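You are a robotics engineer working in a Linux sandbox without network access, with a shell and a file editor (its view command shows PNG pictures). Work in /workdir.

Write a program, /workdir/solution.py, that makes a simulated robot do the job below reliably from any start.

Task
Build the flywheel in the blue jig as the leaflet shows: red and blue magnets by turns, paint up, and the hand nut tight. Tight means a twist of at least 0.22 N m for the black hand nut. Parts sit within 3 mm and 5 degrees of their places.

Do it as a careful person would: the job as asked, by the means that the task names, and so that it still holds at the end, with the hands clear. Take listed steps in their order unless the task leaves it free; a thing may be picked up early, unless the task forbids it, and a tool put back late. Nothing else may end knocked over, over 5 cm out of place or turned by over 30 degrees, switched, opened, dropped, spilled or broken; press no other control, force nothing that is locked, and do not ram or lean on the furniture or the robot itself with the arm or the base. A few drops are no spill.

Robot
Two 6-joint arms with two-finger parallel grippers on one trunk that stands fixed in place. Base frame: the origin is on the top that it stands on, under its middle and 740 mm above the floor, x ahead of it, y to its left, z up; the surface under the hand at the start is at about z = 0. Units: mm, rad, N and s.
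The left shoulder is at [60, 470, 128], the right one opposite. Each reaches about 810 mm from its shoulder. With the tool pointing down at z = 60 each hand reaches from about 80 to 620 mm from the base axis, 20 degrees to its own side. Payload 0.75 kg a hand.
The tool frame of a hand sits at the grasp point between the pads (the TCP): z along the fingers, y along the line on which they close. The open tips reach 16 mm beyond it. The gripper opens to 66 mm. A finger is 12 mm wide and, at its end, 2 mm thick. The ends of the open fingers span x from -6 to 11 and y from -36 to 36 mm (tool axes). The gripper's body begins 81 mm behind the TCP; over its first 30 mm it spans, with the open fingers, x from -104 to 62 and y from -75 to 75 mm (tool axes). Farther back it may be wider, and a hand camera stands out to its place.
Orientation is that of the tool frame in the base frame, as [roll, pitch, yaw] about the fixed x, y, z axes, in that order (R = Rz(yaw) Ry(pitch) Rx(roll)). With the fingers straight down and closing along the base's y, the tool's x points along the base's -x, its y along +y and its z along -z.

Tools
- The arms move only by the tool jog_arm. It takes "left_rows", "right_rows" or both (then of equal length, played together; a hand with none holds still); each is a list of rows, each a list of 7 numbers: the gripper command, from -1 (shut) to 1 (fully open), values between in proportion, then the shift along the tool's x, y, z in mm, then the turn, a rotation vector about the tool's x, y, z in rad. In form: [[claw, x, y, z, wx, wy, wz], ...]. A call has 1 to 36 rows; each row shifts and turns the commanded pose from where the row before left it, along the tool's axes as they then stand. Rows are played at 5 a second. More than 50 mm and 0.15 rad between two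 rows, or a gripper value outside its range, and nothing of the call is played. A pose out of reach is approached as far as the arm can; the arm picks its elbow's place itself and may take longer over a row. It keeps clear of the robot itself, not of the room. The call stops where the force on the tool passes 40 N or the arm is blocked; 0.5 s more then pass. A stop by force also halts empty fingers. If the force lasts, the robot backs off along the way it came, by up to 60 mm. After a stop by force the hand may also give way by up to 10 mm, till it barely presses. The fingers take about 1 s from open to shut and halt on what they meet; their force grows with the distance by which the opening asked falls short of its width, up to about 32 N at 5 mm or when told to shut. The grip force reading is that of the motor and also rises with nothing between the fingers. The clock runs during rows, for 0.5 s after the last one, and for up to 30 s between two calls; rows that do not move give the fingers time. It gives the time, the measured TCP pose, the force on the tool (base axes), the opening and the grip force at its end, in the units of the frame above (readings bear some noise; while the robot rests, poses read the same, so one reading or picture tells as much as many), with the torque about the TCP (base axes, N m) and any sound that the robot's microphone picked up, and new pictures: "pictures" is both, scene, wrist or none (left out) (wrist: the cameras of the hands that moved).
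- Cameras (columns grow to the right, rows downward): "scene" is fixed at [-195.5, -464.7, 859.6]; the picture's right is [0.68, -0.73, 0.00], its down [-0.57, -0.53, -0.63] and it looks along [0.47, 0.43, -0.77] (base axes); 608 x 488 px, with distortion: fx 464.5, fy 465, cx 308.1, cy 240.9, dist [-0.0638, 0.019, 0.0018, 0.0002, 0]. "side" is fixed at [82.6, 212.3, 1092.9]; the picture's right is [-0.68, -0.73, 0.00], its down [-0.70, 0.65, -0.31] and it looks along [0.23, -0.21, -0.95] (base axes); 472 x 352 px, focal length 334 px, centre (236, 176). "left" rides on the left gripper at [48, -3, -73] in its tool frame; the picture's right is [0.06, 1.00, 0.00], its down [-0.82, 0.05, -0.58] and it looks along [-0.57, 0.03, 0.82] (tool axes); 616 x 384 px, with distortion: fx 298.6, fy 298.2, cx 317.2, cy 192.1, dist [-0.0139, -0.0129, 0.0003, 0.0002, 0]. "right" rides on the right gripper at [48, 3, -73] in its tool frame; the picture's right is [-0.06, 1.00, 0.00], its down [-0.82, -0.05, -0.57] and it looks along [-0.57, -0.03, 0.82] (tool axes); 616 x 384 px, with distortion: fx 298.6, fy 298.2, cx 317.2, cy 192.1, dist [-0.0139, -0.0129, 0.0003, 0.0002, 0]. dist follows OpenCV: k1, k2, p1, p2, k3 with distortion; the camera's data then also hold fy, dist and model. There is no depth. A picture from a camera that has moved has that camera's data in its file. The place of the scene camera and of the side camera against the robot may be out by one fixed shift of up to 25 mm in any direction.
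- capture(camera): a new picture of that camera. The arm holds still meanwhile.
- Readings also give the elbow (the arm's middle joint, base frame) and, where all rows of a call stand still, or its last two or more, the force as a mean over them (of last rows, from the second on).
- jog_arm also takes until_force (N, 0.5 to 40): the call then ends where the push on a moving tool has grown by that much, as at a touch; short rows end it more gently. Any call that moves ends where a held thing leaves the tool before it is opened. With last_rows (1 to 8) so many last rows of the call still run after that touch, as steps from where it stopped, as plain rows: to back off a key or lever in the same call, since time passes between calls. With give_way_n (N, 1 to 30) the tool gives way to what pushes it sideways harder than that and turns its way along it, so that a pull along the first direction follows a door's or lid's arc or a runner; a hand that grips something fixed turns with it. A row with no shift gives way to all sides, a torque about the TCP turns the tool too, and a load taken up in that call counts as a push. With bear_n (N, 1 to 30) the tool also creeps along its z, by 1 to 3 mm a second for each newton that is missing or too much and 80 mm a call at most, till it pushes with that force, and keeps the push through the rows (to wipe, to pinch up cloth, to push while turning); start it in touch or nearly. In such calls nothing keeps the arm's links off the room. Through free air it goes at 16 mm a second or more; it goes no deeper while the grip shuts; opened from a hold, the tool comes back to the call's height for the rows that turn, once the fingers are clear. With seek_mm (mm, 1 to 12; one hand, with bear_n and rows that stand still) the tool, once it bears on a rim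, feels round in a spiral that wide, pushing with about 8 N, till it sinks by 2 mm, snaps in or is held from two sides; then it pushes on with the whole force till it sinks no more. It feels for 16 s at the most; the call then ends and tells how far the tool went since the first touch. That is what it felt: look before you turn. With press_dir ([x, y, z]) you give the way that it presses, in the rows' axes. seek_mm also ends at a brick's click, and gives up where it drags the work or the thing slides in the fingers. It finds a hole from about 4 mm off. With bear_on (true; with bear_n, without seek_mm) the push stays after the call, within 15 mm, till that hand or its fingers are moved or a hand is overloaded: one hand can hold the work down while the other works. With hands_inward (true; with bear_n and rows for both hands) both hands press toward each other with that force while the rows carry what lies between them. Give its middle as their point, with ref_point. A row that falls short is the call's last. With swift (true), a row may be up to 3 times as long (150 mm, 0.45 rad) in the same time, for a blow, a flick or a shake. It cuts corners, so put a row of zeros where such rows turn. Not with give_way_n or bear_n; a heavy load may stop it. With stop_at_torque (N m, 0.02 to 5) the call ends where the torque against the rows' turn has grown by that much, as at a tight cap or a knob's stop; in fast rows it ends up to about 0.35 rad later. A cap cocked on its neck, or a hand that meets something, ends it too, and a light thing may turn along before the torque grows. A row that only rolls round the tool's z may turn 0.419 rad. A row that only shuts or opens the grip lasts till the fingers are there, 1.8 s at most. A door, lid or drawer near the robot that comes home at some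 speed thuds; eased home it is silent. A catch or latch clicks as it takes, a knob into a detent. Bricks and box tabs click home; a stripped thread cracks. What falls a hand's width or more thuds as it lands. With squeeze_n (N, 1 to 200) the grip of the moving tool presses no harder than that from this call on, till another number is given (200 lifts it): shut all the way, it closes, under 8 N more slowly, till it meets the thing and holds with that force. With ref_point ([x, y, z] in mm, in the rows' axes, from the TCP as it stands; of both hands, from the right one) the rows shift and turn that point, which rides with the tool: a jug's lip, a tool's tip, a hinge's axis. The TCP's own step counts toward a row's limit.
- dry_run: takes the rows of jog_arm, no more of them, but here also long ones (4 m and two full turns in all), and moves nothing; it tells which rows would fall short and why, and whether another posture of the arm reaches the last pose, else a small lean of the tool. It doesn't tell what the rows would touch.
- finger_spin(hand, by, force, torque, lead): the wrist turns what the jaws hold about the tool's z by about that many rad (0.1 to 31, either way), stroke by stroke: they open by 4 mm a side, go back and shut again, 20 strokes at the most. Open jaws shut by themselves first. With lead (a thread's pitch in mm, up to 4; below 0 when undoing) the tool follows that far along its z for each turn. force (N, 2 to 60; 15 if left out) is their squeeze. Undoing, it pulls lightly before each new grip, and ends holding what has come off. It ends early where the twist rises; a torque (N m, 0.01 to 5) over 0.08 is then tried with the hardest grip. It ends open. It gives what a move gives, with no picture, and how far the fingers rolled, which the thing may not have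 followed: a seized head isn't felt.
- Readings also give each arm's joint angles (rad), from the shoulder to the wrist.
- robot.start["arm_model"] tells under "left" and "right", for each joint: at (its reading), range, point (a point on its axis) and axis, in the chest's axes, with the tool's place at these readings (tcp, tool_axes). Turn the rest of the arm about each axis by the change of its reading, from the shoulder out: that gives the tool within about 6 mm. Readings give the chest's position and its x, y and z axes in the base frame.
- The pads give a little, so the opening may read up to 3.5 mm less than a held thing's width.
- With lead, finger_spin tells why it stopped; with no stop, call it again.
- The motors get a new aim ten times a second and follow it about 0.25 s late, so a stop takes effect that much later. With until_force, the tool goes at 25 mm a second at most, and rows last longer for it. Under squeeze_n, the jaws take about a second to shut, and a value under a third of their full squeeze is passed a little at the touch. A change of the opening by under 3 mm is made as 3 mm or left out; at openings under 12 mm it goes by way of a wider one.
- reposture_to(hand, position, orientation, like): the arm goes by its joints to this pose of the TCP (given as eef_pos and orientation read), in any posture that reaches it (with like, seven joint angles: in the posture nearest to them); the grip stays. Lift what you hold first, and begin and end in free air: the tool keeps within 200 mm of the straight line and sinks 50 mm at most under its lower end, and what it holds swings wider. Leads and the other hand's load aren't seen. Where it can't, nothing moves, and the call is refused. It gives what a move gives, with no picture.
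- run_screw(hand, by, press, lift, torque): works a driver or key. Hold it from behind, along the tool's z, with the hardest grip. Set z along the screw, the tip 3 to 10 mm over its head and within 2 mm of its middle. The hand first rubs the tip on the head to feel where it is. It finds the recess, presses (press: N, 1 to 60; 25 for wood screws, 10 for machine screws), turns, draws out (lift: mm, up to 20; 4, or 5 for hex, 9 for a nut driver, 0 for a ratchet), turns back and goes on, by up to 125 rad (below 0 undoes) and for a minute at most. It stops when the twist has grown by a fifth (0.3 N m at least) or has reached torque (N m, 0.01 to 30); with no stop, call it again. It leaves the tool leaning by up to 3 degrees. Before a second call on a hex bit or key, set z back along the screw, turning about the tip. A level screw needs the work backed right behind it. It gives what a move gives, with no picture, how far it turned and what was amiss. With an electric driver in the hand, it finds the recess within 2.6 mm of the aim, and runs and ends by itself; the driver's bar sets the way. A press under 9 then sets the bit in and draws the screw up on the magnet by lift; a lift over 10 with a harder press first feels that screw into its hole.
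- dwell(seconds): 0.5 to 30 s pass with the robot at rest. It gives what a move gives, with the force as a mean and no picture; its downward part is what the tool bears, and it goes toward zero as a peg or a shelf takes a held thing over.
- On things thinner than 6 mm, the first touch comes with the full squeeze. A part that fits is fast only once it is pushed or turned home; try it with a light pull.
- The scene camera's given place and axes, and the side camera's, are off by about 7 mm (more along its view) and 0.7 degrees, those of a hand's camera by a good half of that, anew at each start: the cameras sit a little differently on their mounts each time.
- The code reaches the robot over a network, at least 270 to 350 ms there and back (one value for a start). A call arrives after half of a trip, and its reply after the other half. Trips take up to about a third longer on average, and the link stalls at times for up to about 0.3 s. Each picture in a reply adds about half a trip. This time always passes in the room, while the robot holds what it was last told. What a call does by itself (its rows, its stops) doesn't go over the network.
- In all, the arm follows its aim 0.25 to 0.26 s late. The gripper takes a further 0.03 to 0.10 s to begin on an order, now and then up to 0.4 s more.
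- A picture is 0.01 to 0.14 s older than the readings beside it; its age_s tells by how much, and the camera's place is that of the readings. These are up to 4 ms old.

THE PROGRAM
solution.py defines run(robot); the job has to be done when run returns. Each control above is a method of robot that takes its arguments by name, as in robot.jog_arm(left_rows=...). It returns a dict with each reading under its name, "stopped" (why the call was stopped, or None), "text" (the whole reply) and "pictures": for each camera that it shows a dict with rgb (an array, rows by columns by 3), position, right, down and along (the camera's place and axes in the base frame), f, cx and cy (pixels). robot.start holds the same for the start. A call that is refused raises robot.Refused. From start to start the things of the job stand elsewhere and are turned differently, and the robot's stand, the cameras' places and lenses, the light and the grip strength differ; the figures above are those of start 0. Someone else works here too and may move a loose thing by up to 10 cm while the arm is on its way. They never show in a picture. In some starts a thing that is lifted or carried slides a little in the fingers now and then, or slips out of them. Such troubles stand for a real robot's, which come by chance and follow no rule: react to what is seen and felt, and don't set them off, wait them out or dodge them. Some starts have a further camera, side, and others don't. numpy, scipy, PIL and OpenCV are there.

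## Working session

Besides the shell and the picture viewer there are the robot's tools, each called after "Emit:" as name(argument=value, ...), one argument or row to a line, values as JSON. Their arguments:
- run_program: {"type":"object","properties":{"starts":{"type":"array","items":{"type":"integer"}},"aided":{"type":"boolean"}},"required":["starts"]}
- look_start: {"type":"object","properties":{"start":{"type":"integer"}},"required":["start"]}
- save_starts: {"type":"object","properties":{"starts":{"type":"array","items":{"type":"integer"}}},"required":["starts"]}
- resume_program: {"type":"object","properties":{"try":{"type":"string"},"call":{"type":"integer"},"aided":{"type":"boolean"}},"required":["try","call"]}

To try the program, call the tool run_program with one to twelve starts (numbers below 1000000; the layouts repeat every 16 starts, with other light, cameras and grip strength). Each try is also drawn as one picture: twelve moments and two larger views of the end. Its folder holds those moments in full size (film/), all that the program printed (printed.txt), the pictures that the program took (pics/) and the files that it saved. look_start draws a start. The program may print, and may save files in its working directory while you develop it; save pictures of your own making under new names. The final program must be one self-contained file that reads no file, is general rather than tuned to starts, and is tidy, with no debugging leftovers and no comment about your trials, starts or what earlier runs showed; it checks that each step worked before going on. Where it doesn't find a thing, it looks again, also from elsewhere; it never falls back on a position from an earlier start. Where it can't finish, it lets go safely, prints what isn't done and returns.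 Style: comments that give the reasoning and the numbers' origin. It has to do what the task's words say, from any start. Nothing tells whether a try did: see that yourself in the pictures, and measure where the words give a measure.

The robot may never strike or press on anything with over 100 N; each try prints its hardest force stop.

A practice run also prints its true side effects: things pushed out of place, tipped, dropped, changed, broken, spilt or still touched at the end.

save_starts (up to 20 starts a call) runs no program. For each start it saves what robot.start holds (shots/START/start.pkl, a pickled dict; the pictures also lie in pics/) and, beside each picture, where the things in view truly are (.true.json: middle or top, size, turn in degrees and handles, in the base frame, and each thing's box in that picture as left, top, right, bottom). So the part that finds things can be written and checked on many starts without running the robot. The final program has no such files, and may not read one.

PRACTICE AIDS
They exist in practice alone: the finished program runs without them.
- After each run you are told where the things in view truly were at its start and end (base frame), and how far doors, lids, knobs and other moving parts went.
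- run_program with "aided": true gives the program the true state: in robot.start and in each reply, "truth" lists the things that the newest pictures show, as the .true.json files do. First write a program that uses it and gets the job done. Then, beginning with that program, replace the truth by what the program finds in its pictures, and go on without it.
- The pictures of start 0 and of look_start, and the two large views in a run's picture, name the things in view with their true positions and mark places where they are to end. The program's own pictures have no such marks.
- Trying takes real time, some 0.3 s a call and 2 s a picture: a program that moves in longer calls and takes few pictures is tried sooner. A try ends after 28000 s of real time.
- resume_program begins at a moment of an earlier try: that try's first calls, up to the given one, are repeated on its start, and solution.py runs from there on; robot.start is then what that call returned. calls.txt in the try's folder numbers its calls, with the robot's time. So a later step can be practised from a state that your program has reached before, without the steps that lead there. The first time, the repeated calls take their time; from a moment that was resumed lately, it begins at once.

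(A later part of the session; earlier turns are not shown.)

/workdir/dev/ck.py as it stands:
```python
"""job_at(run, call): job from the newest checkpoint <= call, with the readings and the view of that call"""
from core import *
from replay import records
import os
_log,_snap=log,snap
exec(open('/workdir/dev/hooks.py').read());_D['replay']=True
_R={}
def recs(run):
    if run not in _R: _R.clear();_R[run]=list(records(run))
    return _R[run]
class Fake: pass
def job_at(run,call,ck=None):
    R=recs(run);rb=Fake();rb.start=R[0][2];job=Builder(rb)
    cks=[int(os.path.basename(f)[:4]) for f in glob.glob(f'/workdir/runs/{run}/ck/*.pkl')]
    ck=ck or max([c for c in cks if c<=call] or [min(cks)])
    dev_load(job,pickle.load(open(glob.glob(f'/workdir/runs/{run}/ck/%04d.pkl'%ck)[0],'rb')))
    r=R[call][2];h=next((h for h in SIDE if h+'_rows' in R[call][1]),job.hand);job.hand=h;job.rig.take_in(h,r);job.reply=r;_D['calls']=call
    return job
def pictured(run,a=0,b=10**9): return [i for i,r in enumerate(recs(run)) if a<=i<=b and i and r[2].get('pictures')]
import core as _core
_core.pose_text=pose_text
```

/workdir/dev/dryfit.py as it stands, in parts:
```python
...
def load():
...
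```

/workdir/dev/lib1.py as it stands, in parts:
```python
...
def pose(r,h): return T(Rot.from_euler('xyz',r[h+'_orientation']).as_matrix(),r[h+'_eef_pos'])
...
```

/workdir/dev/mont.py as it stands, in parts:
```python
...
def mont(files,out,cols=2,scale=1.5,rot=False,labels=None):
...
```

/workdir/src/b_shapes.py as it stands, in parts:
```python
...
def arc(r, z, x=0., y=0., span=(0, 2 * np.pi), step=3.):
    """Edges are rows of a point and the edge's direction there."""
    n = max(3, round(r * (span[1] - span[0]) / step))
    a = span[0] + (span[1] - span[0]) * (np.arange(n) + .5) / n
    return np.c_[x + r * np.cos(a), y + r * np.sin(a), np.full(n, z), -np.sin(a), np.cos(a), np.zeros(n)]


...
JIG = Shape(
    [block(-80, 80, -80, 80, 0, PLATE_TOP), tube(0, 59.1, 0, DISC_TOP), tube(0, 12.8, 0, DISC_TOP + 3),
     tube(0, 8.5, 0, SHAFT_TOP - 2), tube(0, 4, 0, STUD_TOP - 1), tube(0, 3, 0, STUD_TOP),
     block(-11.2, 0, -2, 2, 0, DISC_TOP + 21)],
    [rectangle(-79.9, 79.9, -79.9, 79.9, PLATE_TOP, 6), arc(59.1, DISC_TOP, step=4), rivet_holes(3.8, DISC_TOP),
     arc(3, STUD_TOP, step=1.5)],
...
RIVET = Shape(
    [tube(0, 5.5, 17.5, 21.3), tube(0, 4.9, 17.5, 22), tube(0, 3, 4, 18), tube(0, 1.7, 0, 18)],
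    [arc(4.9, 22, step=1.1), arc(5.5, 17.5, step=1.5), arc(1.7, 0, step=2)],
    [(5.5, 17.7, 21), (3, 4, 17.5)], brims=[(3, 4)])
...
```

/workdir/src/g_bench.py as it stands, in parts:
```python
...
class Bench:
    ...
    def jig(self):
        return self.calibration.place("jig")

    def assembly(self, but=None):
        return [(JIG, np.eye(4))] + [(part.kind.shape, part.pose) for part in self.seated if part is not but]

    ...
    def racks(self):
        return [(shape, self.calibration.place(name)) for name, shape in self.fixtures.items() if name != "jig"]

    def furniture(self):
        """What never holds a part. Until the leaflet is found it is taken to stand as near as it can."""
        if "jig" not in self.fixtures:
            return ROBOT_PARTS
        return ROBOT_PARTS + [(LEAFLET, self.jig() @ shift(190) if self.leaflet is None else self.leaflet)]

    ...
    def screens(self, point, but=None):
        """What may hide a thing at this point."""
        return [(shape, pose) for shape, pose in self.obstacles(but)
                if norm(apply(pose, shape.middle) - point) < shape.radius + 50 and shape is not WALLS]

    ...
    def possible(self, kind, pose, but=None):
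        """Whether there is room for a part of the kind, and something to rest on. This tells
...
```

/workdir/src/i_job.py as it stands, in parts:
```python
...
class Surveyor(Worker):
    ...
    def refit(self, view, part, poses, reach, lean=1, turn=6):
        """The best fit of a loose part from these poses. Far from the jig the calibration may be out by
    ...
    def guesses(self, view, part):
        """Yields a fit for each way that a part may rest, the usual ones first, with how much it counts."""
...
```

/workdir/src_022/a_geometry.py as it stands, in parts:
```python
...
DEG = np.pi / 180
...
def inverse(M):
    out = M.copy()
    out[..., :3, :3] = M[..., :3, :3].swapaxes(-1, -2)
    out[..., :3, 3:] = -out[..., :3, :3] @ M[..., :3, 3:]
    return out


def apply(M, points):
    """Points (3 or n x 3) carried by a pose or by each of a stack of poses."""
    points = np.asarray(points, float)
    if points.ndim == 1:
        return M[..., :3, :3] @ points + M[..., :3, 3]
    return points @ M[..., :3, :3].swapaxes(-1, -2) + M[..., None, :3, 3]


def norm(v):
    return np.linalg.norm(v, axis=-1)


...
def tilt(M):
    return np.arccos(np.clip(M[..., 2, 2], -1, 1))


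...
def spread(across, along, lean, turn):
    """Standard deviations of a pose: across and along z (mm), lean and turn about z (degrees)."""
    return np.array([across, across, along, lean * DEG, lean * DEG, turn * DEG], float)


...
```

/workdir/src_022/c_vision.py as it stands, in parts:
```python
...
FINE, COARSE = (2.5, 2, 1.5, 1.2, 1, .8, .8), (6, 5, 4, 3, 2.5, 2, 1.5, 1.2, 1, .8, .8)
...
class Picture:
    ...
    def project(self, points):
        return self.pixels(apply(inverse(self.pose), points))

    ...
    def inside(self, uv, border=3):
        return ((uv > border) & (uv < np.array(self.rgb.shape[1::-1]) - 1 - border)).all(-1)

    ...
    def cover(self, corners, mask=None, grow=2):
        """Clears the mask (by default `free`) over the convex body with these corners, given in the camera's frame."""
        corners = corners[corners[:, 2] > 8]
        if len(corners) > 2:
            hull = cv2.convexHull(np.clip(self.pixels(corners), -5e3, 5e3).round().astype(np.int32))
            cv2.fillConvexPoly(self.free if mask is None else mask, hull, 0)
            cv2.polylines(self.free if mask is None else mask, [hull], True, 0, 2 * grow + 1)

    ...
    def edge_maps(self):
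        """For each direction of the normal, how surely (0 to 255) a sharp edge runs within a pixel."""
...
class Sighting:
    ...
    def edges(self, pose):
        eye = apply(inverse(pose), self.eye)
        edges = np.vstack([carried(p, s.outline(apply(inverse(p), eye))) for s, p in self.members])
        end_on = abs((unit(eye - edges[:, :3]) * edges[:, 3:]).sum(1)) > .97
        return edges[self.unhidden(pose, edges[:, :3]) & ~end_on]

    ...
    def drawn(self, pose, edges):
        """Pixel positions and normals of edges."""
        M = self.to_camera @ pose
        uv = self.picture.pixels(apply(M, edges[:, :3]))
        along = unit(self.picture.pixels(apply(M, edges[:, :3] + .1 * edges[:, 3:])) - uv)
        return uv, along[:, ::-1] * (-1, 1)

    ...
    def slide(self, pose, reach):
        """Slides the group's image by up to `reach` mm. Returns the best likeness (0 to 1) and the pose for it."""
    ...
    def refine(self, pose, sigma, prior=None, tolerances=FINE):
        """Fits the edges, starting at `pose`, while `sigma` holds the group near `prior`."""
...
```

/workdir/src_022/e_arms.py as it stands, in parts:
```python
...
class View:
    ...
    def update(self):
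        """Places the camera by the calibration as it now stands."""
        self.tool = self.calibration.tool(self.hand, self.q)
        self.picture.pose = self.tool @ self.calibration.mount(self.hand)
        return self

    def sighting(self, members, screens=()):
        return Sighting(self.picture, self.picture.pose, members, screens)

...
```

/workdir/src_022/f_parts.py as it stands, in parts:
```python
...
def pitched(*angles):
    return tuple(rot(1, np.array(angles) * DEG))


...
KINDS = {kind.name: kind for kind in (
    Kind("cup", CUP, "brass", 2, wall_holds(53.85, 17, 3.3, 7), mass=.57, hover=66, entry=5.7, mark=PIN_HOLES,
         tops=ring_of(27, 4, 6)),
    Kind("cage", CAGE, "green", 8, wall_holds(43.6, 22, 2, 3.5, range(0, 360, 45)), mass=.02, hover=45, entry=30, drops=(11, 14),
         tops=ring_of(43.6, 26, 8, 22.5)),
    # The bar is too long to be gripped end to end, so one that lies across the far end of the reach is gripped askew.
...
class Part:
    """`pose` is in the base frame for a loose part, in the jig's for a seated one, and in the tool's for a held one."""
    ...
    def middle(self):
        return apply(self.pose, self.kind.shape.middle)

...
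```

```bash
cd /workdir/dev; export OMP_NUM_THREADS=1; cat > rivshow.py <<'E'
from ck import *
E=pickle.load(open('rivev.pkl','rb'))
sel=[e for e in E if eval(sys.argv[1])];ims=[];lab=[]
for e in sel[:int(sys.argv[2]) if len(sys.argv)>2 else 30]:
    P=apply(e['pose'],RIVET.middle)
    for n in (e['calls']*2)[:2]:
        job=job_at(e['run'],n);p=job.rig.view.update().picture;d=norm(P-p.pose[:3,3])
        r=int(26*p.focal[0]/d);im=cv2.getRectSubPix(p.rgb[...,::-1],(2*r,2*r),tuple(map(float,p.project(P))))
        ims.append(cv2.resize(im,(180,180),interpolation=cv2.INTER_CUBIC)[::-1,::-1].copy());lab.append('%s:%d %.2f'%(e['run'][9:],n,e['mark']))
print(len(sel));mont(ims,'/tmp/m.png',10,1,labels=lab)
E
python3 rivshow.py "e['run'][:3]=='022' and e['d']>=18 and e['mark']>.2" 40; cp /tmp/m.png /tmp/m1.png; python3 rivshow.py "e['d']<18 and e['mark']<.31" 35
```

```text
39
32
```

View /tmp/m1.png

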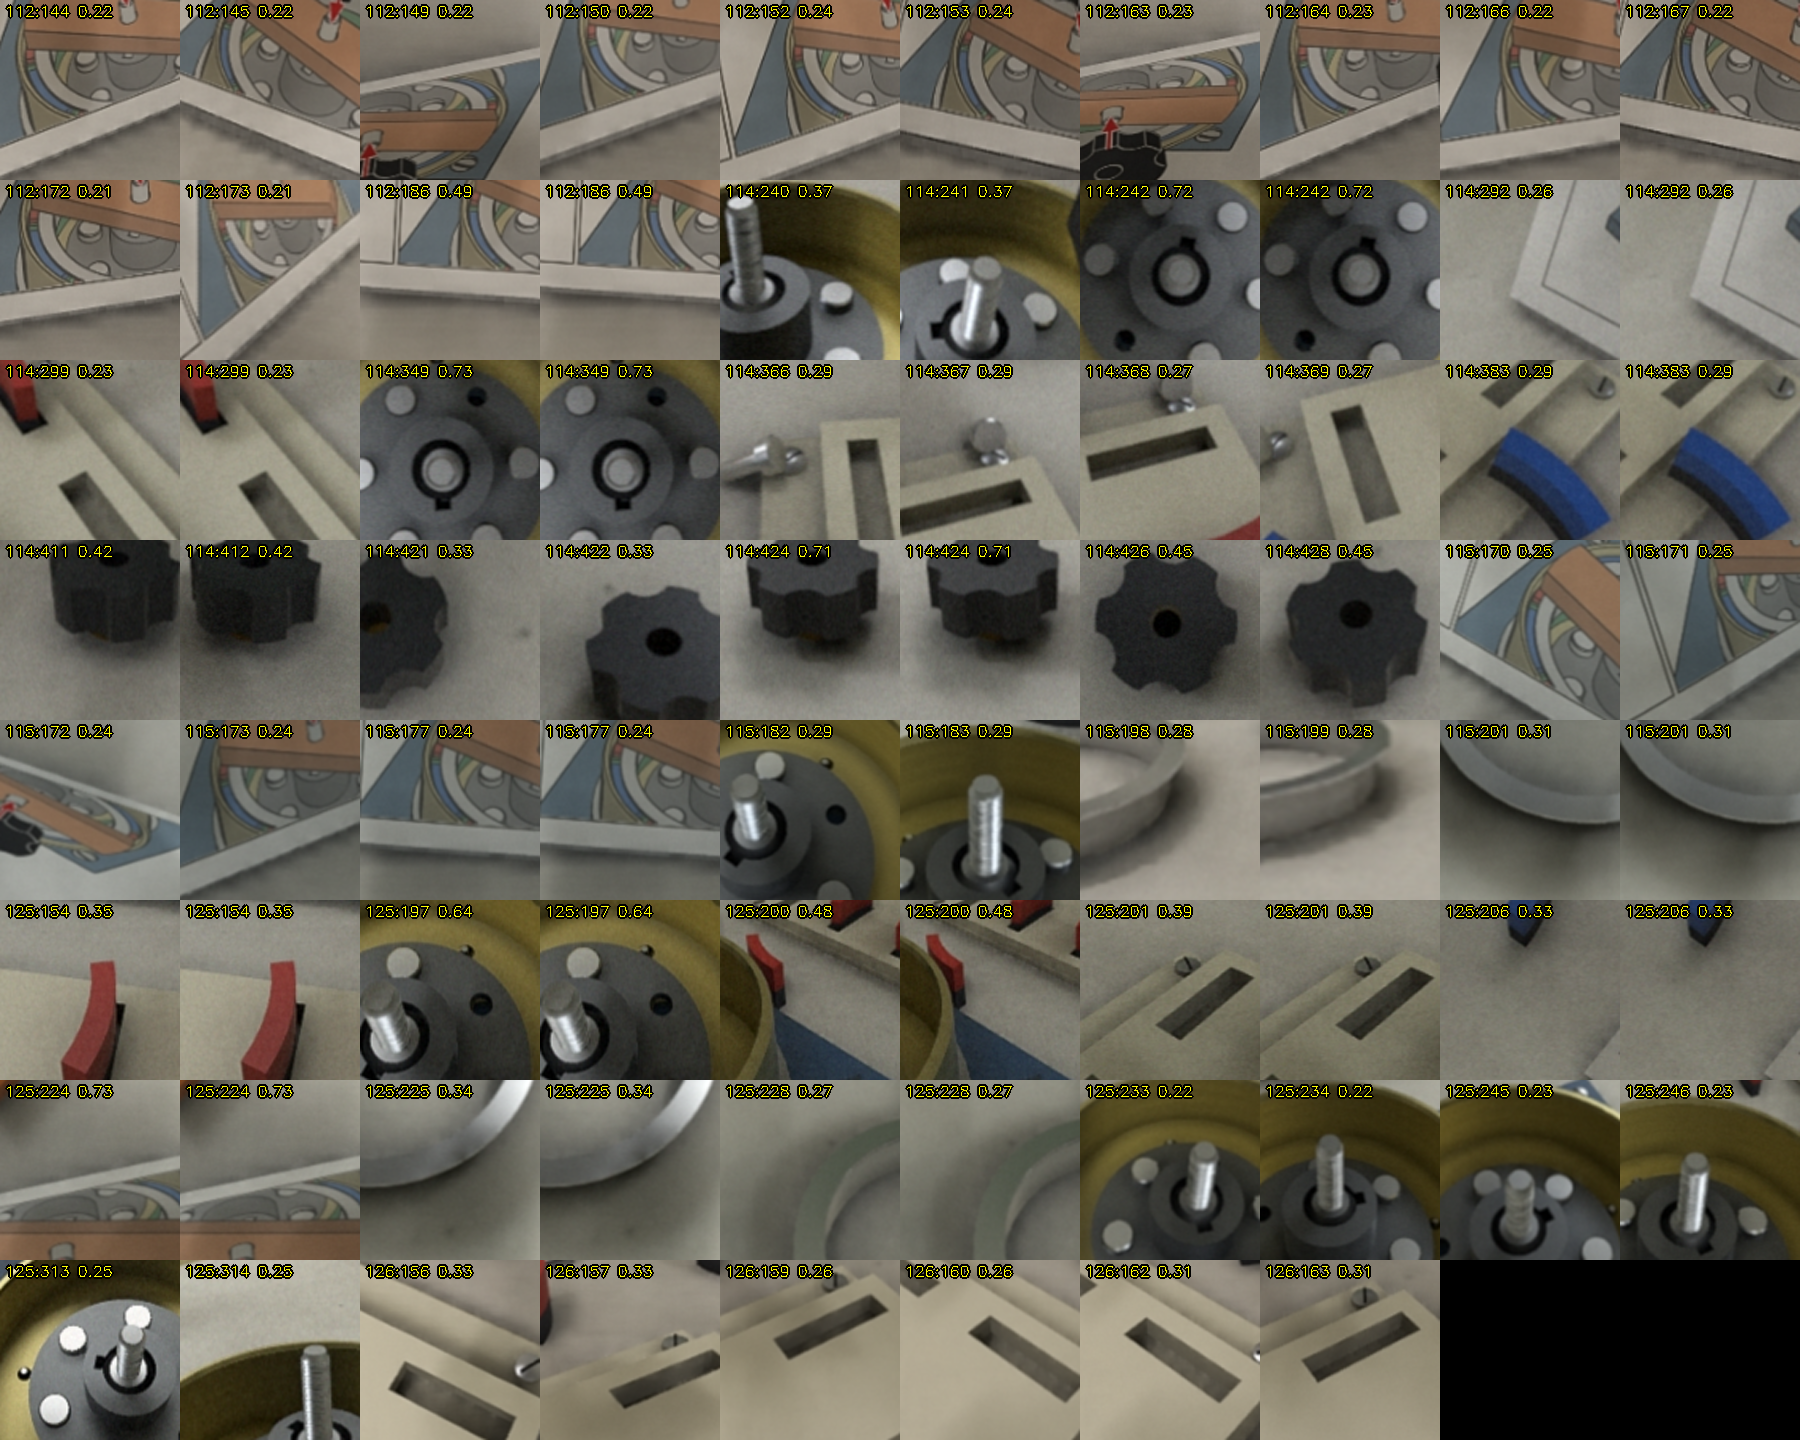

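View /tmp/m.png

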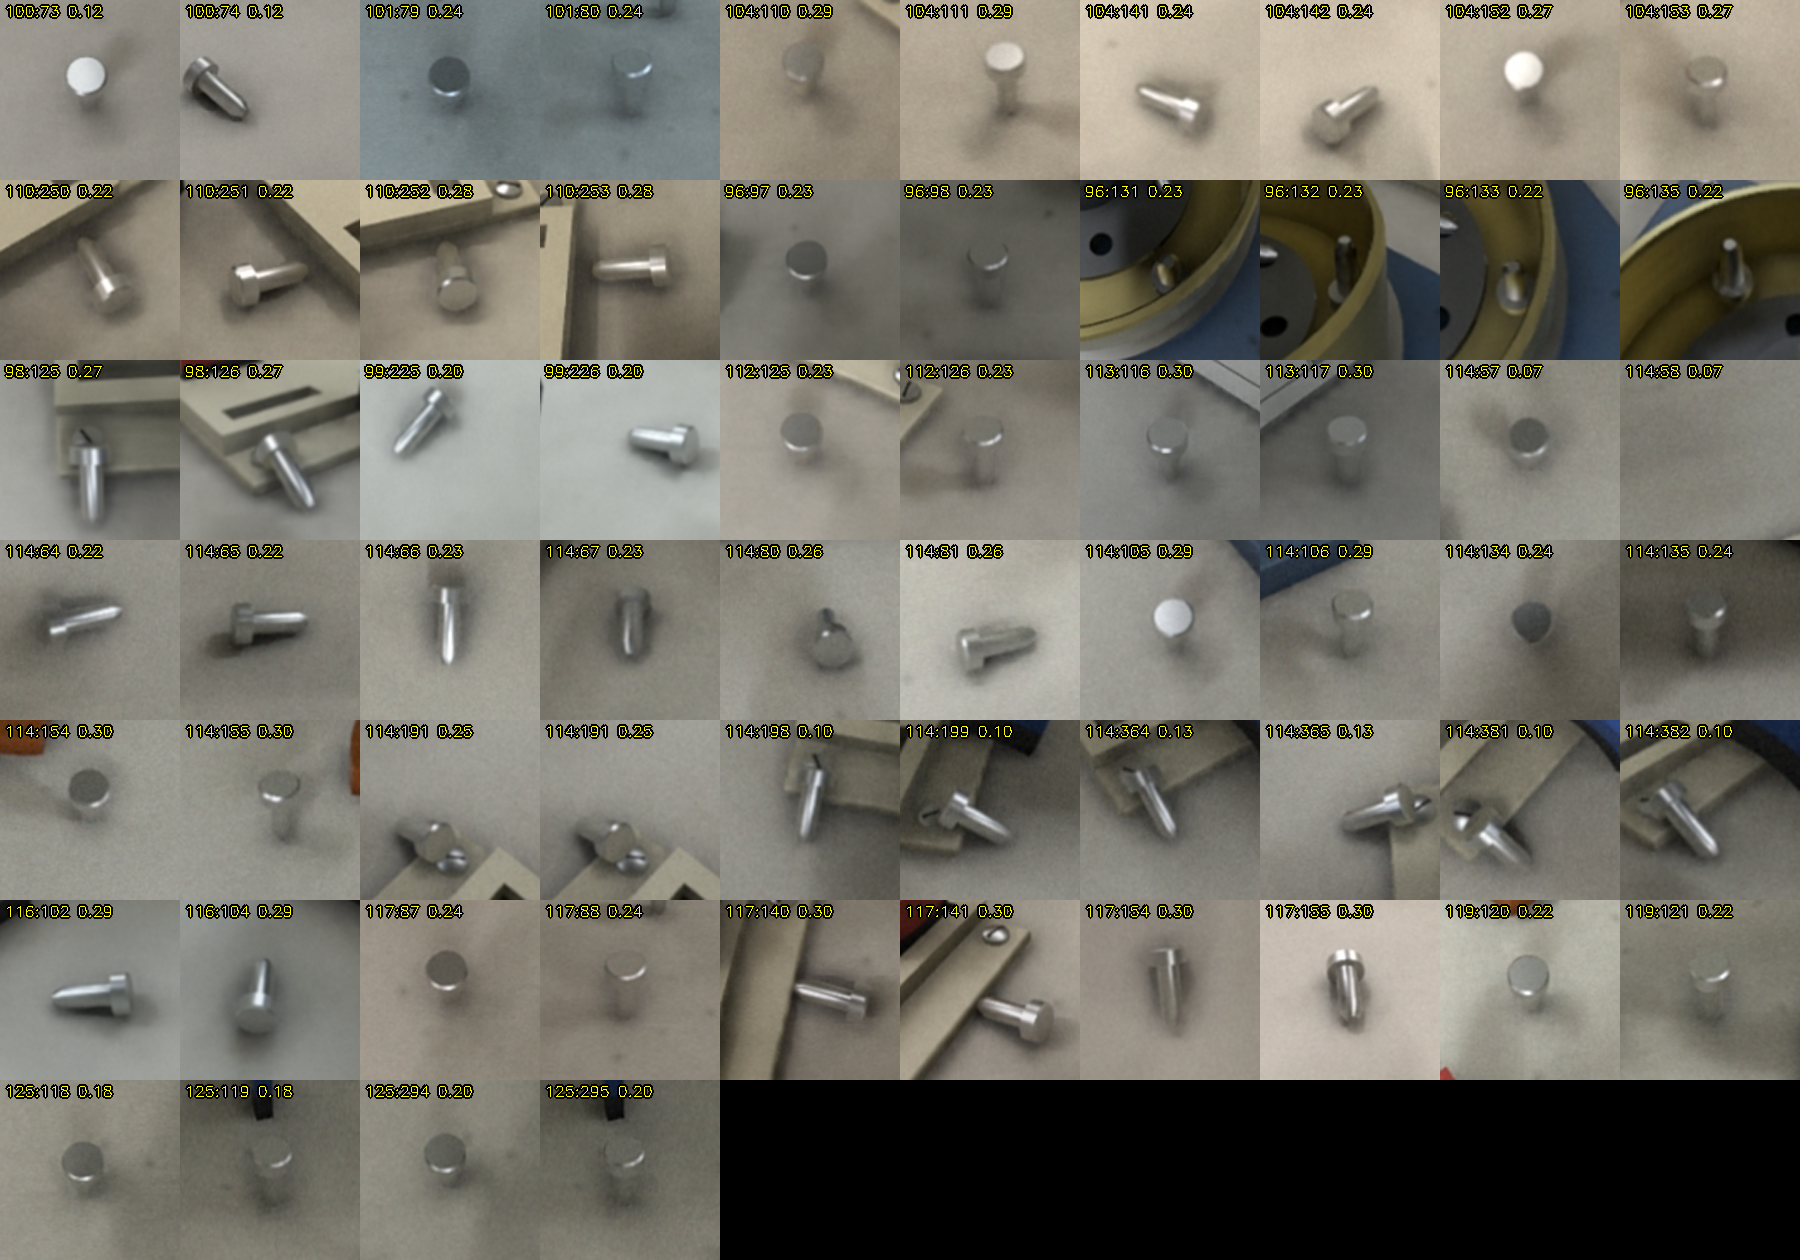

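```bash
cd /workdir/dev; export OMP_NUM_THREADS=1; cat > rivfit.py <<'E'
"""re-runs the two-view guesses for each examination; caches the best poses"""
from ck import *
E=pickle.load(open('rivev.pkl','rb'));half=int(sys.argv[1]);kind=KINDS['rivet'];kind.tumbled=pitched(80,62,180);out=[]
runs=sorted({e['run'] for e in E})[half::2]
for e in E:
    if e['run'] not in runs or len(e['calls'])<2 or e['mark']<.12 and e['d']>18: continue
    j1,j2=job_at(e['run'],e['calls'][0]),job_at(e['run'],e['calls'][1]);P=apply(e['pose'],RIVET.middle)
    for j in (j1,j2): j.bench.loose=[p for p in j.bench.loose if not(p.kind is kind and norm(p.middle()-P)<15)]
    part=Part(kind,e['pose']);G=[(f.mark*w,w,f.pose,j1.bench.possible(kind,f.pose,part),j1.bench.dev) for f,w in j1.guesses(j1.rig.view,part)]
    G=sorted(G,key=lambda g:-g[0]);G=[g for g in G if g[3]][:4]+[g for g in G if not g[3]][:2]
    F=[j2.refit(j2.rig.view,part,[g[2]],2.5,1 if g[1]>.8 else 3,2) for g in G]
    out.append(dict(e,G=G,F=[(f.mark,f.pose) for f in F]))
pickle.dump(out,open(f'rivfit{half}.pkl','wb'))
E
time (python3 rivfit.py 0 & python3 rivfit.py 1; wait)
```

```text
real	1m24.578s
user	2m42.386s
sys	0m3.130s
```

```bash
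cd /workdir/dev; export OMP_NUM_THREADS=1; cat > rivfeat.py <<'E'
from ck import *
E=sum((pickle.load(open(f'rivfit{h}.pkl','rb')) for h in (0,1)),[]);kind=KINDS['rivet'];out=[]
def plain(job,view):
    b=job.bench;picture=view.picture;mask=picture.free.copy()
    for shape,pose in b.furniture()+[(p.kind.shape,p.pose) for p in b.loose]:
        picture.cover(apply(inverse(picture.pose)@pose,shape.corners),mask,3)
    for shape,pose in b.racks()+[(JIG,b.jig())]:
        for screw in shape.screws: picture.cover(apply(inverse(picture.pose)@pose,arc(4.5,screw[2],*screw[:2])[:,:3]),mask,1)
    for members,pose in b.racks()+[(b.assembly(),b.jig())]:
        s=view.sighting(members);uv,n=s.drawn(pose,s.edges(pose))
        for ends in (uv[:,None]+n[:,None,::-1]*[[-7,7],[7,-7]])[picture.inside(uv)]: cv2.polylines(mask,[ends.round().astype(np.int32)],False,0,5)
    return mask
for e in E:
    if not e['G']: continue
    marks=[np.sqrt(g[0]*f[0]*g[1])*g[3] for g,f in zip(e['G'],e['F'])];k=int(np.argmax(marks));P=apply(e['pose'],RIVET.middle);feats=[]
    err=norm(apply(e['F'][k][1],RIVET.middle)-e['truth'][0]) if e['truth'] else 99
    for n,pose in zip(e['calls'],(e['G'][k][2],e['F'][k][1])):
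        j=job_at(e['run'],n);j.bench.loose=[p for p in j.bench.loose if not(p.kind is kind and norm(p.middle()-P)<15)];v=j.rig.view.update();pic=v.picture
        mask=plain(j,v);edge=cv2.subtract(pic.edge_maps.max(0),70)/185.
        px=pic.focal[0]/norm(apply(pose,RIVET.middle)-pic.pose[:3,3])
        def hull(grow):
            m=np.ones_like(mask);pic.cover(apply(inverse(pic.pose)@pose,RIVET.corners),m,int(round(grow*px)));return m==0
        inner,outer=hull(1.5),hull(9);ring=outer&~hull(2.5)
        f=dict(inside=(edge*mask)[inner].mean(),ring=(edge*mask)[ring].sum()/(mask[ring].sum()+20),ringall=(edge*pic.free)[ring].mean(),free=mask[inner].mean())
        h,s,val=cv2.split(pic.hsv);core=hull(0)
        f.update(sat=np.median(s[core]),val=np.median(val[core]),hi=np.percentile(val[core],97),lo=np.percentile(val[core],10))
        pic.free=mask;sg=v.sighting(RIVET,j.bench.screens(P));f['lik']=sg.slide(pose,.1)[0];f['sup']=sg.refine(pose,spread(.1,.1,.1,.1),tolerances=FINE[-2:]).support
        feats.append(f)
    out.append(dict(e,m=marks[k],err=err,t=tilt(e['F'][k][1])/DEG,feats=feats))
pickle.dump(out,open('rivfeat.pkl','wb'))
E
time python3 rivfeat.py; cat > rivtab.py <<'E'
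import pickle,numpy as np
np.set_printoptions(precision=2,suppress=True,linewidth=200)
E=pickle.load(open('/workdir/dev/rivfeat.pkl','rb'))
real=[e for e in E if e['d']<18];false=[e for e in E if e['d']>=18];print(len(real),len(false))
def row(e): return '%s:%d m%.2f err%.0f t%.0f/%s '%(e['run'][9:],e['calls'][0],e['m'],e['err'],e['t'],e['truth'] and e['truth'][1])+' | '.join(' '.join('%s%.2f'%(k[:3],v) for k,v in f.items()) for f in e['feats'])
if __name__=='__main__':
    for e in sorted(real,key=lambda e:e['m'])[:25]: print(row(e))
    print()
    for e in sorted(false,key=lambda e:-e['m'])[:30]: print(row(e))
    print();[print(row(e)) for e in real if e['err']>3.5 and e['m']>.27]
E
python3 rivtab.py
```

```text
153 170
114:57 m0.07 err3 t0/0 ins0.34 rin0.03 rin0.04 fre1.00 sat0.02 val0.59 hi1.01 lo0.55 lik0.57 sup0.48 | ins0.04 rin0.03 rin0.03 fre1.00 sat0.02 val0.90 hi0.93 lo0.86 lik0.15 sup0.11
114:381 m0.09 err13 t0/61 ins0.18 rin0.16 rin0.26 fre0.54 sat0.04 val0.69 hi1.53 lo0.47 lik0.40 sup0.35 | ins0.16 rin0.20 rin0.29 fre0.46 sat0.08 val0.65 hi1.11 lo0.53 lik0.18 sup0.25
114:198 m0.10 err7 t0/61 ins0.23 rin0.14 rin0.17 fre0.46 sat0.05 val0.81 hi1.59 lo0.62 lik0.33 sup0.30 | ins0.19 rin0.22 rin0.31 fre0.75 sat0.10 val0.58 hi1.48 lo0.54 lik0.17 sup0.11
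100:73 m0.12 err9 t1/0 ins0.40 rin0.04 rin0.04 fre1.00 sat0.10 val1.44 hi1.66 lo0.70 lik0.66 sup0.58 | ins0.19 rin0.16 rin0.16 fre1.00 sat0.01 val0.93 hi1.00 lo0.75 lik0.20 sup0.19
125:118 m0.18 err1 t1/0 ins0.29 rin0.02 rin0.02 fre1.00 sat0.02 val0.71 hi1.10 lo0.64 lik0.56 sup0.49 | ins0.17 rin0.03 rin0.06 fre1.00 sat0.02 val0.73 hi1.05 lo0.60 lik0.37 sup0.32
125:294 m0.20 err1 t0/0 ins0.29 rin0.02 rin0.02 fre1.00 sat0.02 val0.72 hi1.10 lo0.64 lik0.58 sup0.51 | ins0.20 rin0.02 rin0.06 fre1.00 sat0.02 val0.73 hi1.06 lo0.59 lik0.38 sup0.34
119:120 m0.22 err2 t0/0 ins0.35 rin0.03 rin0.03 fre1.00 sat0.04 val0.82 hi1.06 lo0.72 lik0.61 sup0.55 | ins0.23 rin0.02 rin0.02 fre1.00 sat0.02 val0.75 hi1.06 lo0.58 lik0.40 sup0.35
114:64 m0.22 err3 t80/80 ins0.39 rin0.06 rin0.06 fre1.00 sat0.02 val0.73 hi1.57 lo0.57 lik0.50 sup0.38 | ins0.52 rin0.05 rin0.05 fre1.00 sat0.04 val0.65 hi1.54 lo0.37 lik0.65 sup0.53
110:250 m0.22 err2 t80/80 ins0.37 rin0.12 rin0.14 fre1.00 sat0.02 val0.67 hi1.56 lo0.56 lik0.45 sup0.39 | ins0.52 rin0.10 rin0.10 fre1.00 sat0.04 val0.63 hi1.56 lo0.43 lik0.60 sup0.57
96:133 m0.23 err4 t1/180 ins0.39 rin0.12 rin0.36 fre0.61 sat0.24 val0.55 hi0.97 lo0.31 lik0.64 sup0.66 | ins0.50 rin0.11 rin0.16 fre0.96 sat0.37 val0.28 hi0.69 lo0.21 lik0.46 sup0.38
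96:97 m0.23 err4 t1/0 ins0.38 rin0.05 rin0.05 fre1.00 sat0.02 val0.66 hi1.09 lo0.61 lik0.55 sup0.51 | ins0.30 rin0.02 rin0.02 fre1.00 sat0.02 val0.76 hi1.18 lo0.65 lik0.48 sup0.38
114:364 m0.23 err1 t60/61 ins0.33 rin0.07 rin0.12 fre0.67 sat0.05 val0.68 hi1.50 lo0.50 lik0.45 sup0.42 | ins0.33 rin0.07 rin0.11 fre0.65 sat0.04 val0.68 hi1.39 lo0.52 lik0.51 sup0.54
114:66 m0.23 err1 t80/80 ins0.44 rin0.04 rin0.04 fre1.00 sat0.03 val0.74 hi1.54 lo0.59 lik0.58 sup0.46 | ins0.42 rin0.04 rin0.04 fre1.00 sat0.03 val0.71 hi1.19 lo0.53 lik0.58 sup0.48
112:125 m0.23 err2 t3/0 ins0.36 rin0.04 rin0.04 fre1.00 sat0.05 val0.70 hi1.00 lo0.65 lik0.61 sup0.52 | ins0.31 rin0.05 rin0.06 fre1.00 sat0.01 val0.77 hi1.13 lo0.70 lik0.46 sup0.38
101:79 m0.24 err2 t1/0 ins0.33 rin0.05 rin0.05 fre1.00 sat0.02 val0.60 hi1.12 lo0.58 lik0.59 sup0.49 | ins0.25 rin0.05 rin0.05 fre1.00 sat0.02 val0.77 hi1.20 lo0.67 lik0.45 sup0.42
104:141 m0.24 err1 t79/80 ins0.48 rin0.04 rin0.05 fre1.00 sat0.03 val0.77 hi1.38 lo0.63 lik0.49 sup0.40 | ins0.50 rin0.04 rin0.04 fre1.00 sat0.02 val0.69 hi1.23 lo0.59 lik0.60 sup0.60
114:134 m0.24 err0 t0/0 ins0.27 rin0.03 rin0.03 fre1.00 sat0.05 val0.50 hi0.70 lo0.41 lik0.65 sup0.55 | ins0.25 rin0.02 rin0.02 fre1.00 sat0.03 val0.57 hi0.85 lo0.47 lik0.47 sup0.34
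99:225 m0.24 err1 t73/80 ins0.65 rin0.07 rin0.08 fre1.00 sat0.02 val0.68 hi1.17 lo0.55 lik0.56 sup0.50 | ins0.63 rin0.08 rin0.08 fre1.00 sat0.02 val0.79 hi1.35 lo0.60 lik0.62 sup0.53
117:87 m0.24 err2 t0/0 ins0.33 rin0.04 rin0.04 fre1.00 sat0.02 val0.61 hi1.13 lo0.59 lik0.58 sup0.53 | ins0.26 rin0.05 rin0.05 fre1.00 sat0.01 val0.77 hi1.22 lo0.67 lik0.46 sup0.42
96:153 m0.25 err26 t71/77 ins0.21 rin0.24 rin0.39 fre0.41 sat0.06 val0.36 hi0.90 lo0.28 lik0.01 sup0.00 | ins0.30 rin0.17 rin0.43 fre0.41 sat0.10 val0.58 hi1.52 lo0.15 lik0.24 sup0.32
98:125 m0.25 err1 t63/61 ins0.39 rin0.14 rin0.19 fre0.67 sat0.04 val0.79 hi1.42 lo0.62 lik0.43 sup0.52 | ins0.50 rin0.27 rin0.42 fre0.69 sat0.05 val0.75 hi1.50 lo0.56 lik0.53 sup0.49
114:80 m0.26 err2 t80/80 ins0.34 rin0.02 rin0.02 fre1.00 sat0.02 val0.70 hi0.84 lo0.57 lik0.52 sup0.45 | ins0.51 rin0.04 rin0.04 fre1.00 sat0.02 val0.69 hi0.91 lo0.58 lik0.59 sup0.61
116:102 m0.27 err0 t79/80 ins0.63 rin0.05 rin0.05 fre1.00 sat0.03 val0.69 hi1.43 lo0.45 lik0.74 sup0.68 | ins0.43 rin0.06 rin0.06 fre1.00 sat0.03 val0.64 hi1.47 lo0.57 lik0.47 sup0.43
104:152 m0.27 err1 t0/0 ins0.36 rin0.04 rin0.04 fre1.00 sat0.10 val1.37 hi1.64 lo0.66 lik0.61 sup0.50 | ins0.33 rin0.02 rin0.02 fre1.00 sat0.01 val0.76 hi1.04 lo0.62 lik0.51 sup0.47
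110:252 m0.28 err3 t86/80 ins0.40 rin0.12 rin0.13 fre1.00 sat0.02 val0.66 hi0.81 lo0.57 lik0.58 sup0.66 | ins0.50 rin0.07 rin0.10 fre1.00 sat0.05 val0.61 hi1.58 lo0.41 lik0.62 sup0.52

96:161 m0.53 err1 t179/180 ins0.62 rin0.09 rin0.12 fre0.95 sat0.11 val0.48 hi0.81 lo0.33 lik0.76 sup0.75 | ins0.39 rin0.09 rin0.26 fre0.67 sat0.38 val0.40 hi0.72 lo0.19 lik0.79 sup0.81
115:182 m0.42 err414 t180/0 ins0.27 rin0.10 rin0.32 fre0.45 sat0.11 val0.48 hi1.68 lo0.10 lik0.57 sup0.78 | ins0.01 rin0.06 rin0.30 fre0.01 sat0.10 val0.68 hi1.64 lo0.36 lik0.00 sup0.00
114:411 m0.40 err289 t1/61 ins0.00 rin0.06 rin0.17 fre0.00 sat0.08 val0.23 hi0.27 lo0.07 lik0.00 sup0.00 | ins0.00 rin0.08 rin0.18 fre0.00 sat0.11 val0.22 hi0.27 lo0.09 lik0.00 sup0.00
110:213 m0.37 err276 t0/80 ins0.00 rin0.02 rin0.09 fre0.28 sat0.06 val0.60 hi0.78 lo0.31 lik0.07 sup0.00 | ins0.31 rin0.18 rin0.37 fre0.45 sat0.08 val0.65 hi1.40 lo0.47 lik0.00 sup0.00
114:240 m0.36 err180 t179/61 ins0.17 rin0.03 rin0.25 fre0.38 sat0.05 val0.46 hi1.05 lo0.32 lik0.45 sup0.50 | ins0.01 rin0.04 rin0.29 fre0.02 sat0.10 val0.60 hi1.58 lo0.29 lik0.00 sup0.00
114:421 m0.33 err300 t80/61 ins0.00 rin0.01 rin0.09 fre0.06 sat0.10 val0.23 hi0.43 lo0.12 lik0.09 sup0.00 | ins0.00 rin0.03 rin0.15 fre0.01 sat0.12 val0.33 hi0.40 lo0.29 lik0.00 sup0.00
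97:142 m0.33 err94 t179/80 ins0.15 rin0.62 rin0.59 fre0.19 sat0.15 val0.78 hi0.97 lo0.69 lik0.44 sup0.00 | ins0.07 rin0.34 rin0.50 fre0.12 sat0.02 val0.68 hi0.91 lo0.59 lik0.31 sup0.00
126:156 m0.33 err50 t80/80 ins0.16 rin0.04 rin0.15 fre0.55 sat0.07 val0.51 hi1.09 lo0.33 lik0.33 sup0.00 | ins0.13 rin0.12 rin0.18 fre0.76 sat0.10 val0.77 hi0.82 lo0.32 lik0.35 sup0.40
99:135 m0.29 err380 t161/0 ins0.18 rin0.50 rin0.44 fre0.23 sat0.18 val0.77 hi0.97 lo0.65 lik0.59 sup0.86 | ins0.06 rin0.40 rin0.45 fre0.12 sat0.11 val0.75 hi1.01 lo0.62 lik0.00 sup0.00
125:209 m0.28 err218 t178/0 ins0.18 rin0.04 rin0.25 fre0.31 sat0.07 val0.53 hi0.86 lo0.39 lik0.42 sup0.66 | ins0.23 rin0.07 rin0.26 fre0.28 sat0.10 val0.62 hi1.01 lo0.38 lik0.34 sup0.74
126:162 m0.27 err48 t89/80 ins0.16 rin0.06 rin0.19 fre0.59 sat0.05 val0.54 hi1.05 lo0.37 lik0.41 sup0.00 | ins0.15 rin0.10 rin0.18 fre0.67 sat0.08 val0.45 hi0.98 lo0.34 lik0.39 sup0.52
114:414 m0.27 err286 t80/61 ins0.00 rin0.02 rin0.10 fre0.04 sat0.13 val0.26 hi0.62 lo0.24 lik0.00 sup0.00 | ins0.01 rin0.03 rin0.10 fre0.06 sat0.05 val0.21 hi0.44 lo0.16 lik0.21 sup0.00
96:206 m0.26 err54 t63/180 ins0.05 rin0.08 rin0.19 fre0.20 sat0.07 val0.77 hi1.20 lo0.57 lik0.10 sup0.00 | ins0.04 rin0.11 rin0.22 fre0.25 sat0.10 val0.90 hi1.44 lo0.51 lik0.02 sup0.00
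126:159 m0.26 err45 t80/80 ins0.10 rin0.10 rin0.18 fre0.69 sat0.09 val0.64 hi0.94 lo0.31 lik0.28 sup0.00 | ins0.12 rin0.04 rin0.16 fre0.65 sat0.04 val0.56 hi1.05 lo0.36 lik0.20 sup0.00
114:366 m0.25 err37 t80/61 ins0.11 rin0.08 rin0.18 fre0.56 sat0.04 val0.57 hi1.03 lo0.27 lik0.49 sup0.59 | ins0.00 rin0.08 rin0.20 fre0.04 sat0.06 val0.82 hi0.99 lo0.25 lik0.00 sup0.00
110:189 m0.25 err276 t0/80 ins0.18 rin0.06 rin0.28 fre0.24 sat0.09 val0.50 hi1.60 lo0.20 lik0.49 sup0.76 | ins0.02 rin0.19 rin0.39 fre0.05 sat0.10 val0.68 hi1.12 lo0.20 lik0.05 sup0.00
115:198 m0.25 err653 t88/0 ins0.04 rin0.10 rin0.24 fre0.19 sat0.03 val0.70 hi0.94 lo0.60 lik0.25 sup0.19 | ins0.00 rin0.18 rin0.54 fre0.00 sat0.03 val0.58 hi0.74 lo0.54 lik0.00 sup0.00
112:152 m0.25 err574 t1/0 ins0.05 rin0.40 rin0.49 fre0.14 sat0.01 val0.69 hi0.99 lo0.59 lik0.01 sup0.00 | ins0.00 rin0.50 rin0.50 fre0.04 sat0.01 val0.66 hi1.02 lo0.58 lik0.01 sup0.00
96:216 m0.24 err52 t179/180 ins0.09 rin0.09 rin0.20 fre0.30 sat0.24 val0.65 hi1.11 lo0.47 lik0.18 sup0.18 | ins0.00 rin0.07 rin0.60 fre0.00 sat0.09 val0.53 hi0.78 lo0.35 lik0.00 sup0.00
115:172 m0.24 err546 t0/0 ins0.47 rin0.41 rin0.38 fre0.61 sat0.10 val0.68 hi0.91 lo0.58 lik0.42 sup0.58 | ins0.06 rin0.37 rin0.38 fre0.14 sat0.11 val0.62 hi0.89 lo0.48 lik0.03 sup0.00
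110:210 m0.24 err271 t159/80 ins0.26 rin0.19 rin0.35 fre0.42 sat0.06 val0.58 hi1.38 lo0.36 lik0.61 sup0.81 | ins0.17 rin0.08 rin0.32 fre0.28 sat0.08 val0.43 hi1.67 lo0.14 lik0.23 sup0.00
112:163 m0.24 err583 t1/0 ins0.42 rin0.38 rin0.43 fre0.57 sat0.09 val0.75 hi1.01 lo0.58 lik0.39 sup0.44 | ins0.01 rin0.31 rin0.40 fre0.03 sat0.12 val0.69 hi0.93 lo0.56 lik0.01 sup0.00
103:87 m0.24 err41 t0/33 ins0.24 rin0.02 rin0.14 fre0.35 sat0.10 val0.64 hi1.76 lo0.28 lik0.62 sup0.78 | ins0.16 rin0.14 rin0.23 fre0.34 sat0.10 val0.75 hi1.56 lo0.38 lik0.04 sup0.00
110:221 m0.23 err266 t1/80 ins0.10 rin0.03 rin0.29 fre0.13 sat0.11 val0.73 hi1.64 lo0.30 lik0.48 sup0.00 | ins0.01 rin0.07 rin0.31 fre0.13 sat0.11 val0.58 hi1.38 lo0.20 lik0.04 sup0.04
125:313 m0.23 err206 t179/0 ins0.16 rin0.06 rin0.29 fre0.24 sat0.08 val0.68 hi1.48 lo0.45 lik0.51 sup0.87 | ins0.02 rin0.07 rin0.26 fre0.06 sat0.48 val0.24 hi1.29 lo0.20 lik0.00 sup0.00
110:241 m0.23 err127 t80/80 ins0.00 rin0.03 rin0.20 fre0.14 sat0.62 val0.87 hi0.94 lo0.79 lik0.14 sup0.00 | ins0.00 rin0.05 rin0.28 fre0.00 sat0.67 val0.54 hi0.68 lo0.47 lik0.00 sup0.00
99:141 m0.23 err346 t47/0 ins0.47 rin0.27 rin0.27 fre1.00 sat0.03 val0.80 hi1.07 lo0.62 lik0.51 sup0.51 | ins0.27 rin0.28 rin0.30 fre0.58 sat0.02 val0.72 hi0.98 lo0.56 lik0.14 sup0.20
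112:144 m0.22 err573 t1/0 ins0.27 rin0.44 rin0.49 fre0.47 sat0.04 val0.59 hi0.82 lo0.51 lik0.18 sup0.28 | ins0.57 rin0.48 rin0.49 fre0.96 sat0.02 val0.59 hi0.96 lo0.52 lik0.45 sup0.50
112:166 m0.22 err574 t0/0 ins0.09 rin0.41 rin0.48 fre0.14 sat0.02 val0.72 hi0.99 lo0.59 lik0.06 sup0.00 | ins0.01 rin0.53 rin0.51 fre0.04 sat0.01 val0.66 hi1.01 lo0.58 lik0.01 sup0.00
112:149 m0.22 err584 t1/0 ins0.39 rin0.36 rin0.42 fre0.53 sat0.09 val0.73 hi0.97 lo0.57 lik0.34 sup0.43 | ins0.00 rin0.20 rin0.40 fre0.00 sat0.13 val0.66 hi0.93 lo0.55 lik0.00 sup0.00

100:161 m0.42 err4 t0/0 ins0.40 rin0.06 rin0.06 fre1.00 sat0.02 val0.60 hi1.19 lo0.57 lik0.65 sup0.55 | ins0.38 rin0.04 rin0.04 fre1.00 sat0.05 val0.80 hi1.78 lo0.61 lik0.71 sup0.69
96:110 m0.45 err4 t1/0 ins0.41 rin0.05 rin0.05 fre1.00 sat0.02 val0.59 hi1.13 lo0.56 lik0.71 sup0.61 | ins0.41 rin0.05 rin0.05 fre1.00 sat0.02 val0.73 hi1.09 lo0.68 lik0.69 sup0.68
112:76 m0.43 err4 t1/0 ins0.40 rin0.07 rin0.07 fre1.00 sat0.02 val0.61 hi1.16 lo0.58 lik0.69 sup0.60 | ins0.40 rin0.06 rin0.06 fre1.00 sat0.02 val0.75 hi1.11 lo0.69 lik0.70 sup0.65
121:111 m0.57 err5 t0/0 ins0.37 rin0.06 rin0.07 fre1.00 sat0.03 val0.57 hi0.92 lo0.54 lik0.65 sup0.64 | ins0.43 rin0.03 rin0.04 fre1.00 sat0.04 val0.77 hi1.83 lo0.54 lik0.86 sup0.90
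121:125 m0.40 err6 t0/0 ins0.47 rin0.08 rin0.09 fre1.00 sat0.05 val1.06 hi1.40 lo0.64 lik0.67 sup0.66 | ins0.38 rin0.06 rin0.06 fre1.00 sat0.03 val0.66 hi1.05 lo0.61 lik0.62 sup0.58
121:140 m0.42 err6 t0/0 ins0.40 rin0.04 rin0.04 fre1.00 sat0.09 val0.84 hi0.99 lo0.59 lik0.58 sup0.58 | ins0.44 rin0.03 rin0.03 fre1.00 sat0.06 val0.73 hi0.90 lo0.50 lik0.69 sup0.75
121:155 m0.32 err13 t1/0 ins0.39 rin0.04 rin0.04 fre1.00 sat0.03 val0.56 hi0.68 lo0.53 lik0.60 sup0.64 | ins0.38 rin0.03 rin0.10 fre0.91 sat0.03 val0.62 hi0.86 lo0.45 lik0.59 sup0.46
111:81 m0.44 err5 t1/0 ins0.35 rin0.04 rin0.04 fre1.00 sat0.01 val0.59 hi1.17 lo0.57 lik0.61 sup0.54 | ins0.40 rin0.05 rin0.05 fre1.00 sat0.03 val0.88 hi1.84 lo0.65 lik0.77 sup0.77
111:94 m0.33 err4 t1/0 ins0.32 rin0.05 rin0.05 fre1.00 sat0.02 val0.77 hi1.24 lo0.68 lik0.48 sup0.45 | ins0.39 rin0.04 rin0.04 fre1.00 sat0.02 val0.74 hi1.16 lo0.67 lik0.72 sup0.70
111:145 m0.40 err4 t0/0 ins0.37 rin0.06 rin0.06 fre1.00 sat0.01 val0.56 hi0.96 lo0.53 lik0.68 sup0.59 | ins0.40 rin0.06 rin0.06 fre1.00 sat0.02 val0.77 hi1.18 lo0.67 lik0.63 sup0.63
127:102 m0.46 err5 t1/0 ins0.36 rin0.02 rin0.02 fre1.00 sat0.02 val0.58 hi1.18 lo0.57 lik0.66 sup0.52 | ins0.41 rin0.02 rin0.02 fre1.00 sat0.04 val0.87 hi1.93 lo0.64 lik0.78 sup0.79
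127:130 m0.53 err5 t1/0 ins0.39 rin0.02 rin0.02 fre1.00 sat0.01 val0.62 hi1.18 lo0.60 lik0.70 sup0.60 | ins0.40 rin0.02 rin0.02 fre1.00 sat0.04 val0.84 hi1.98 lo0.62 lik0.80 sup0.82
real	0m50.380s
user	0m46.993s
sys	0m2.431s
```

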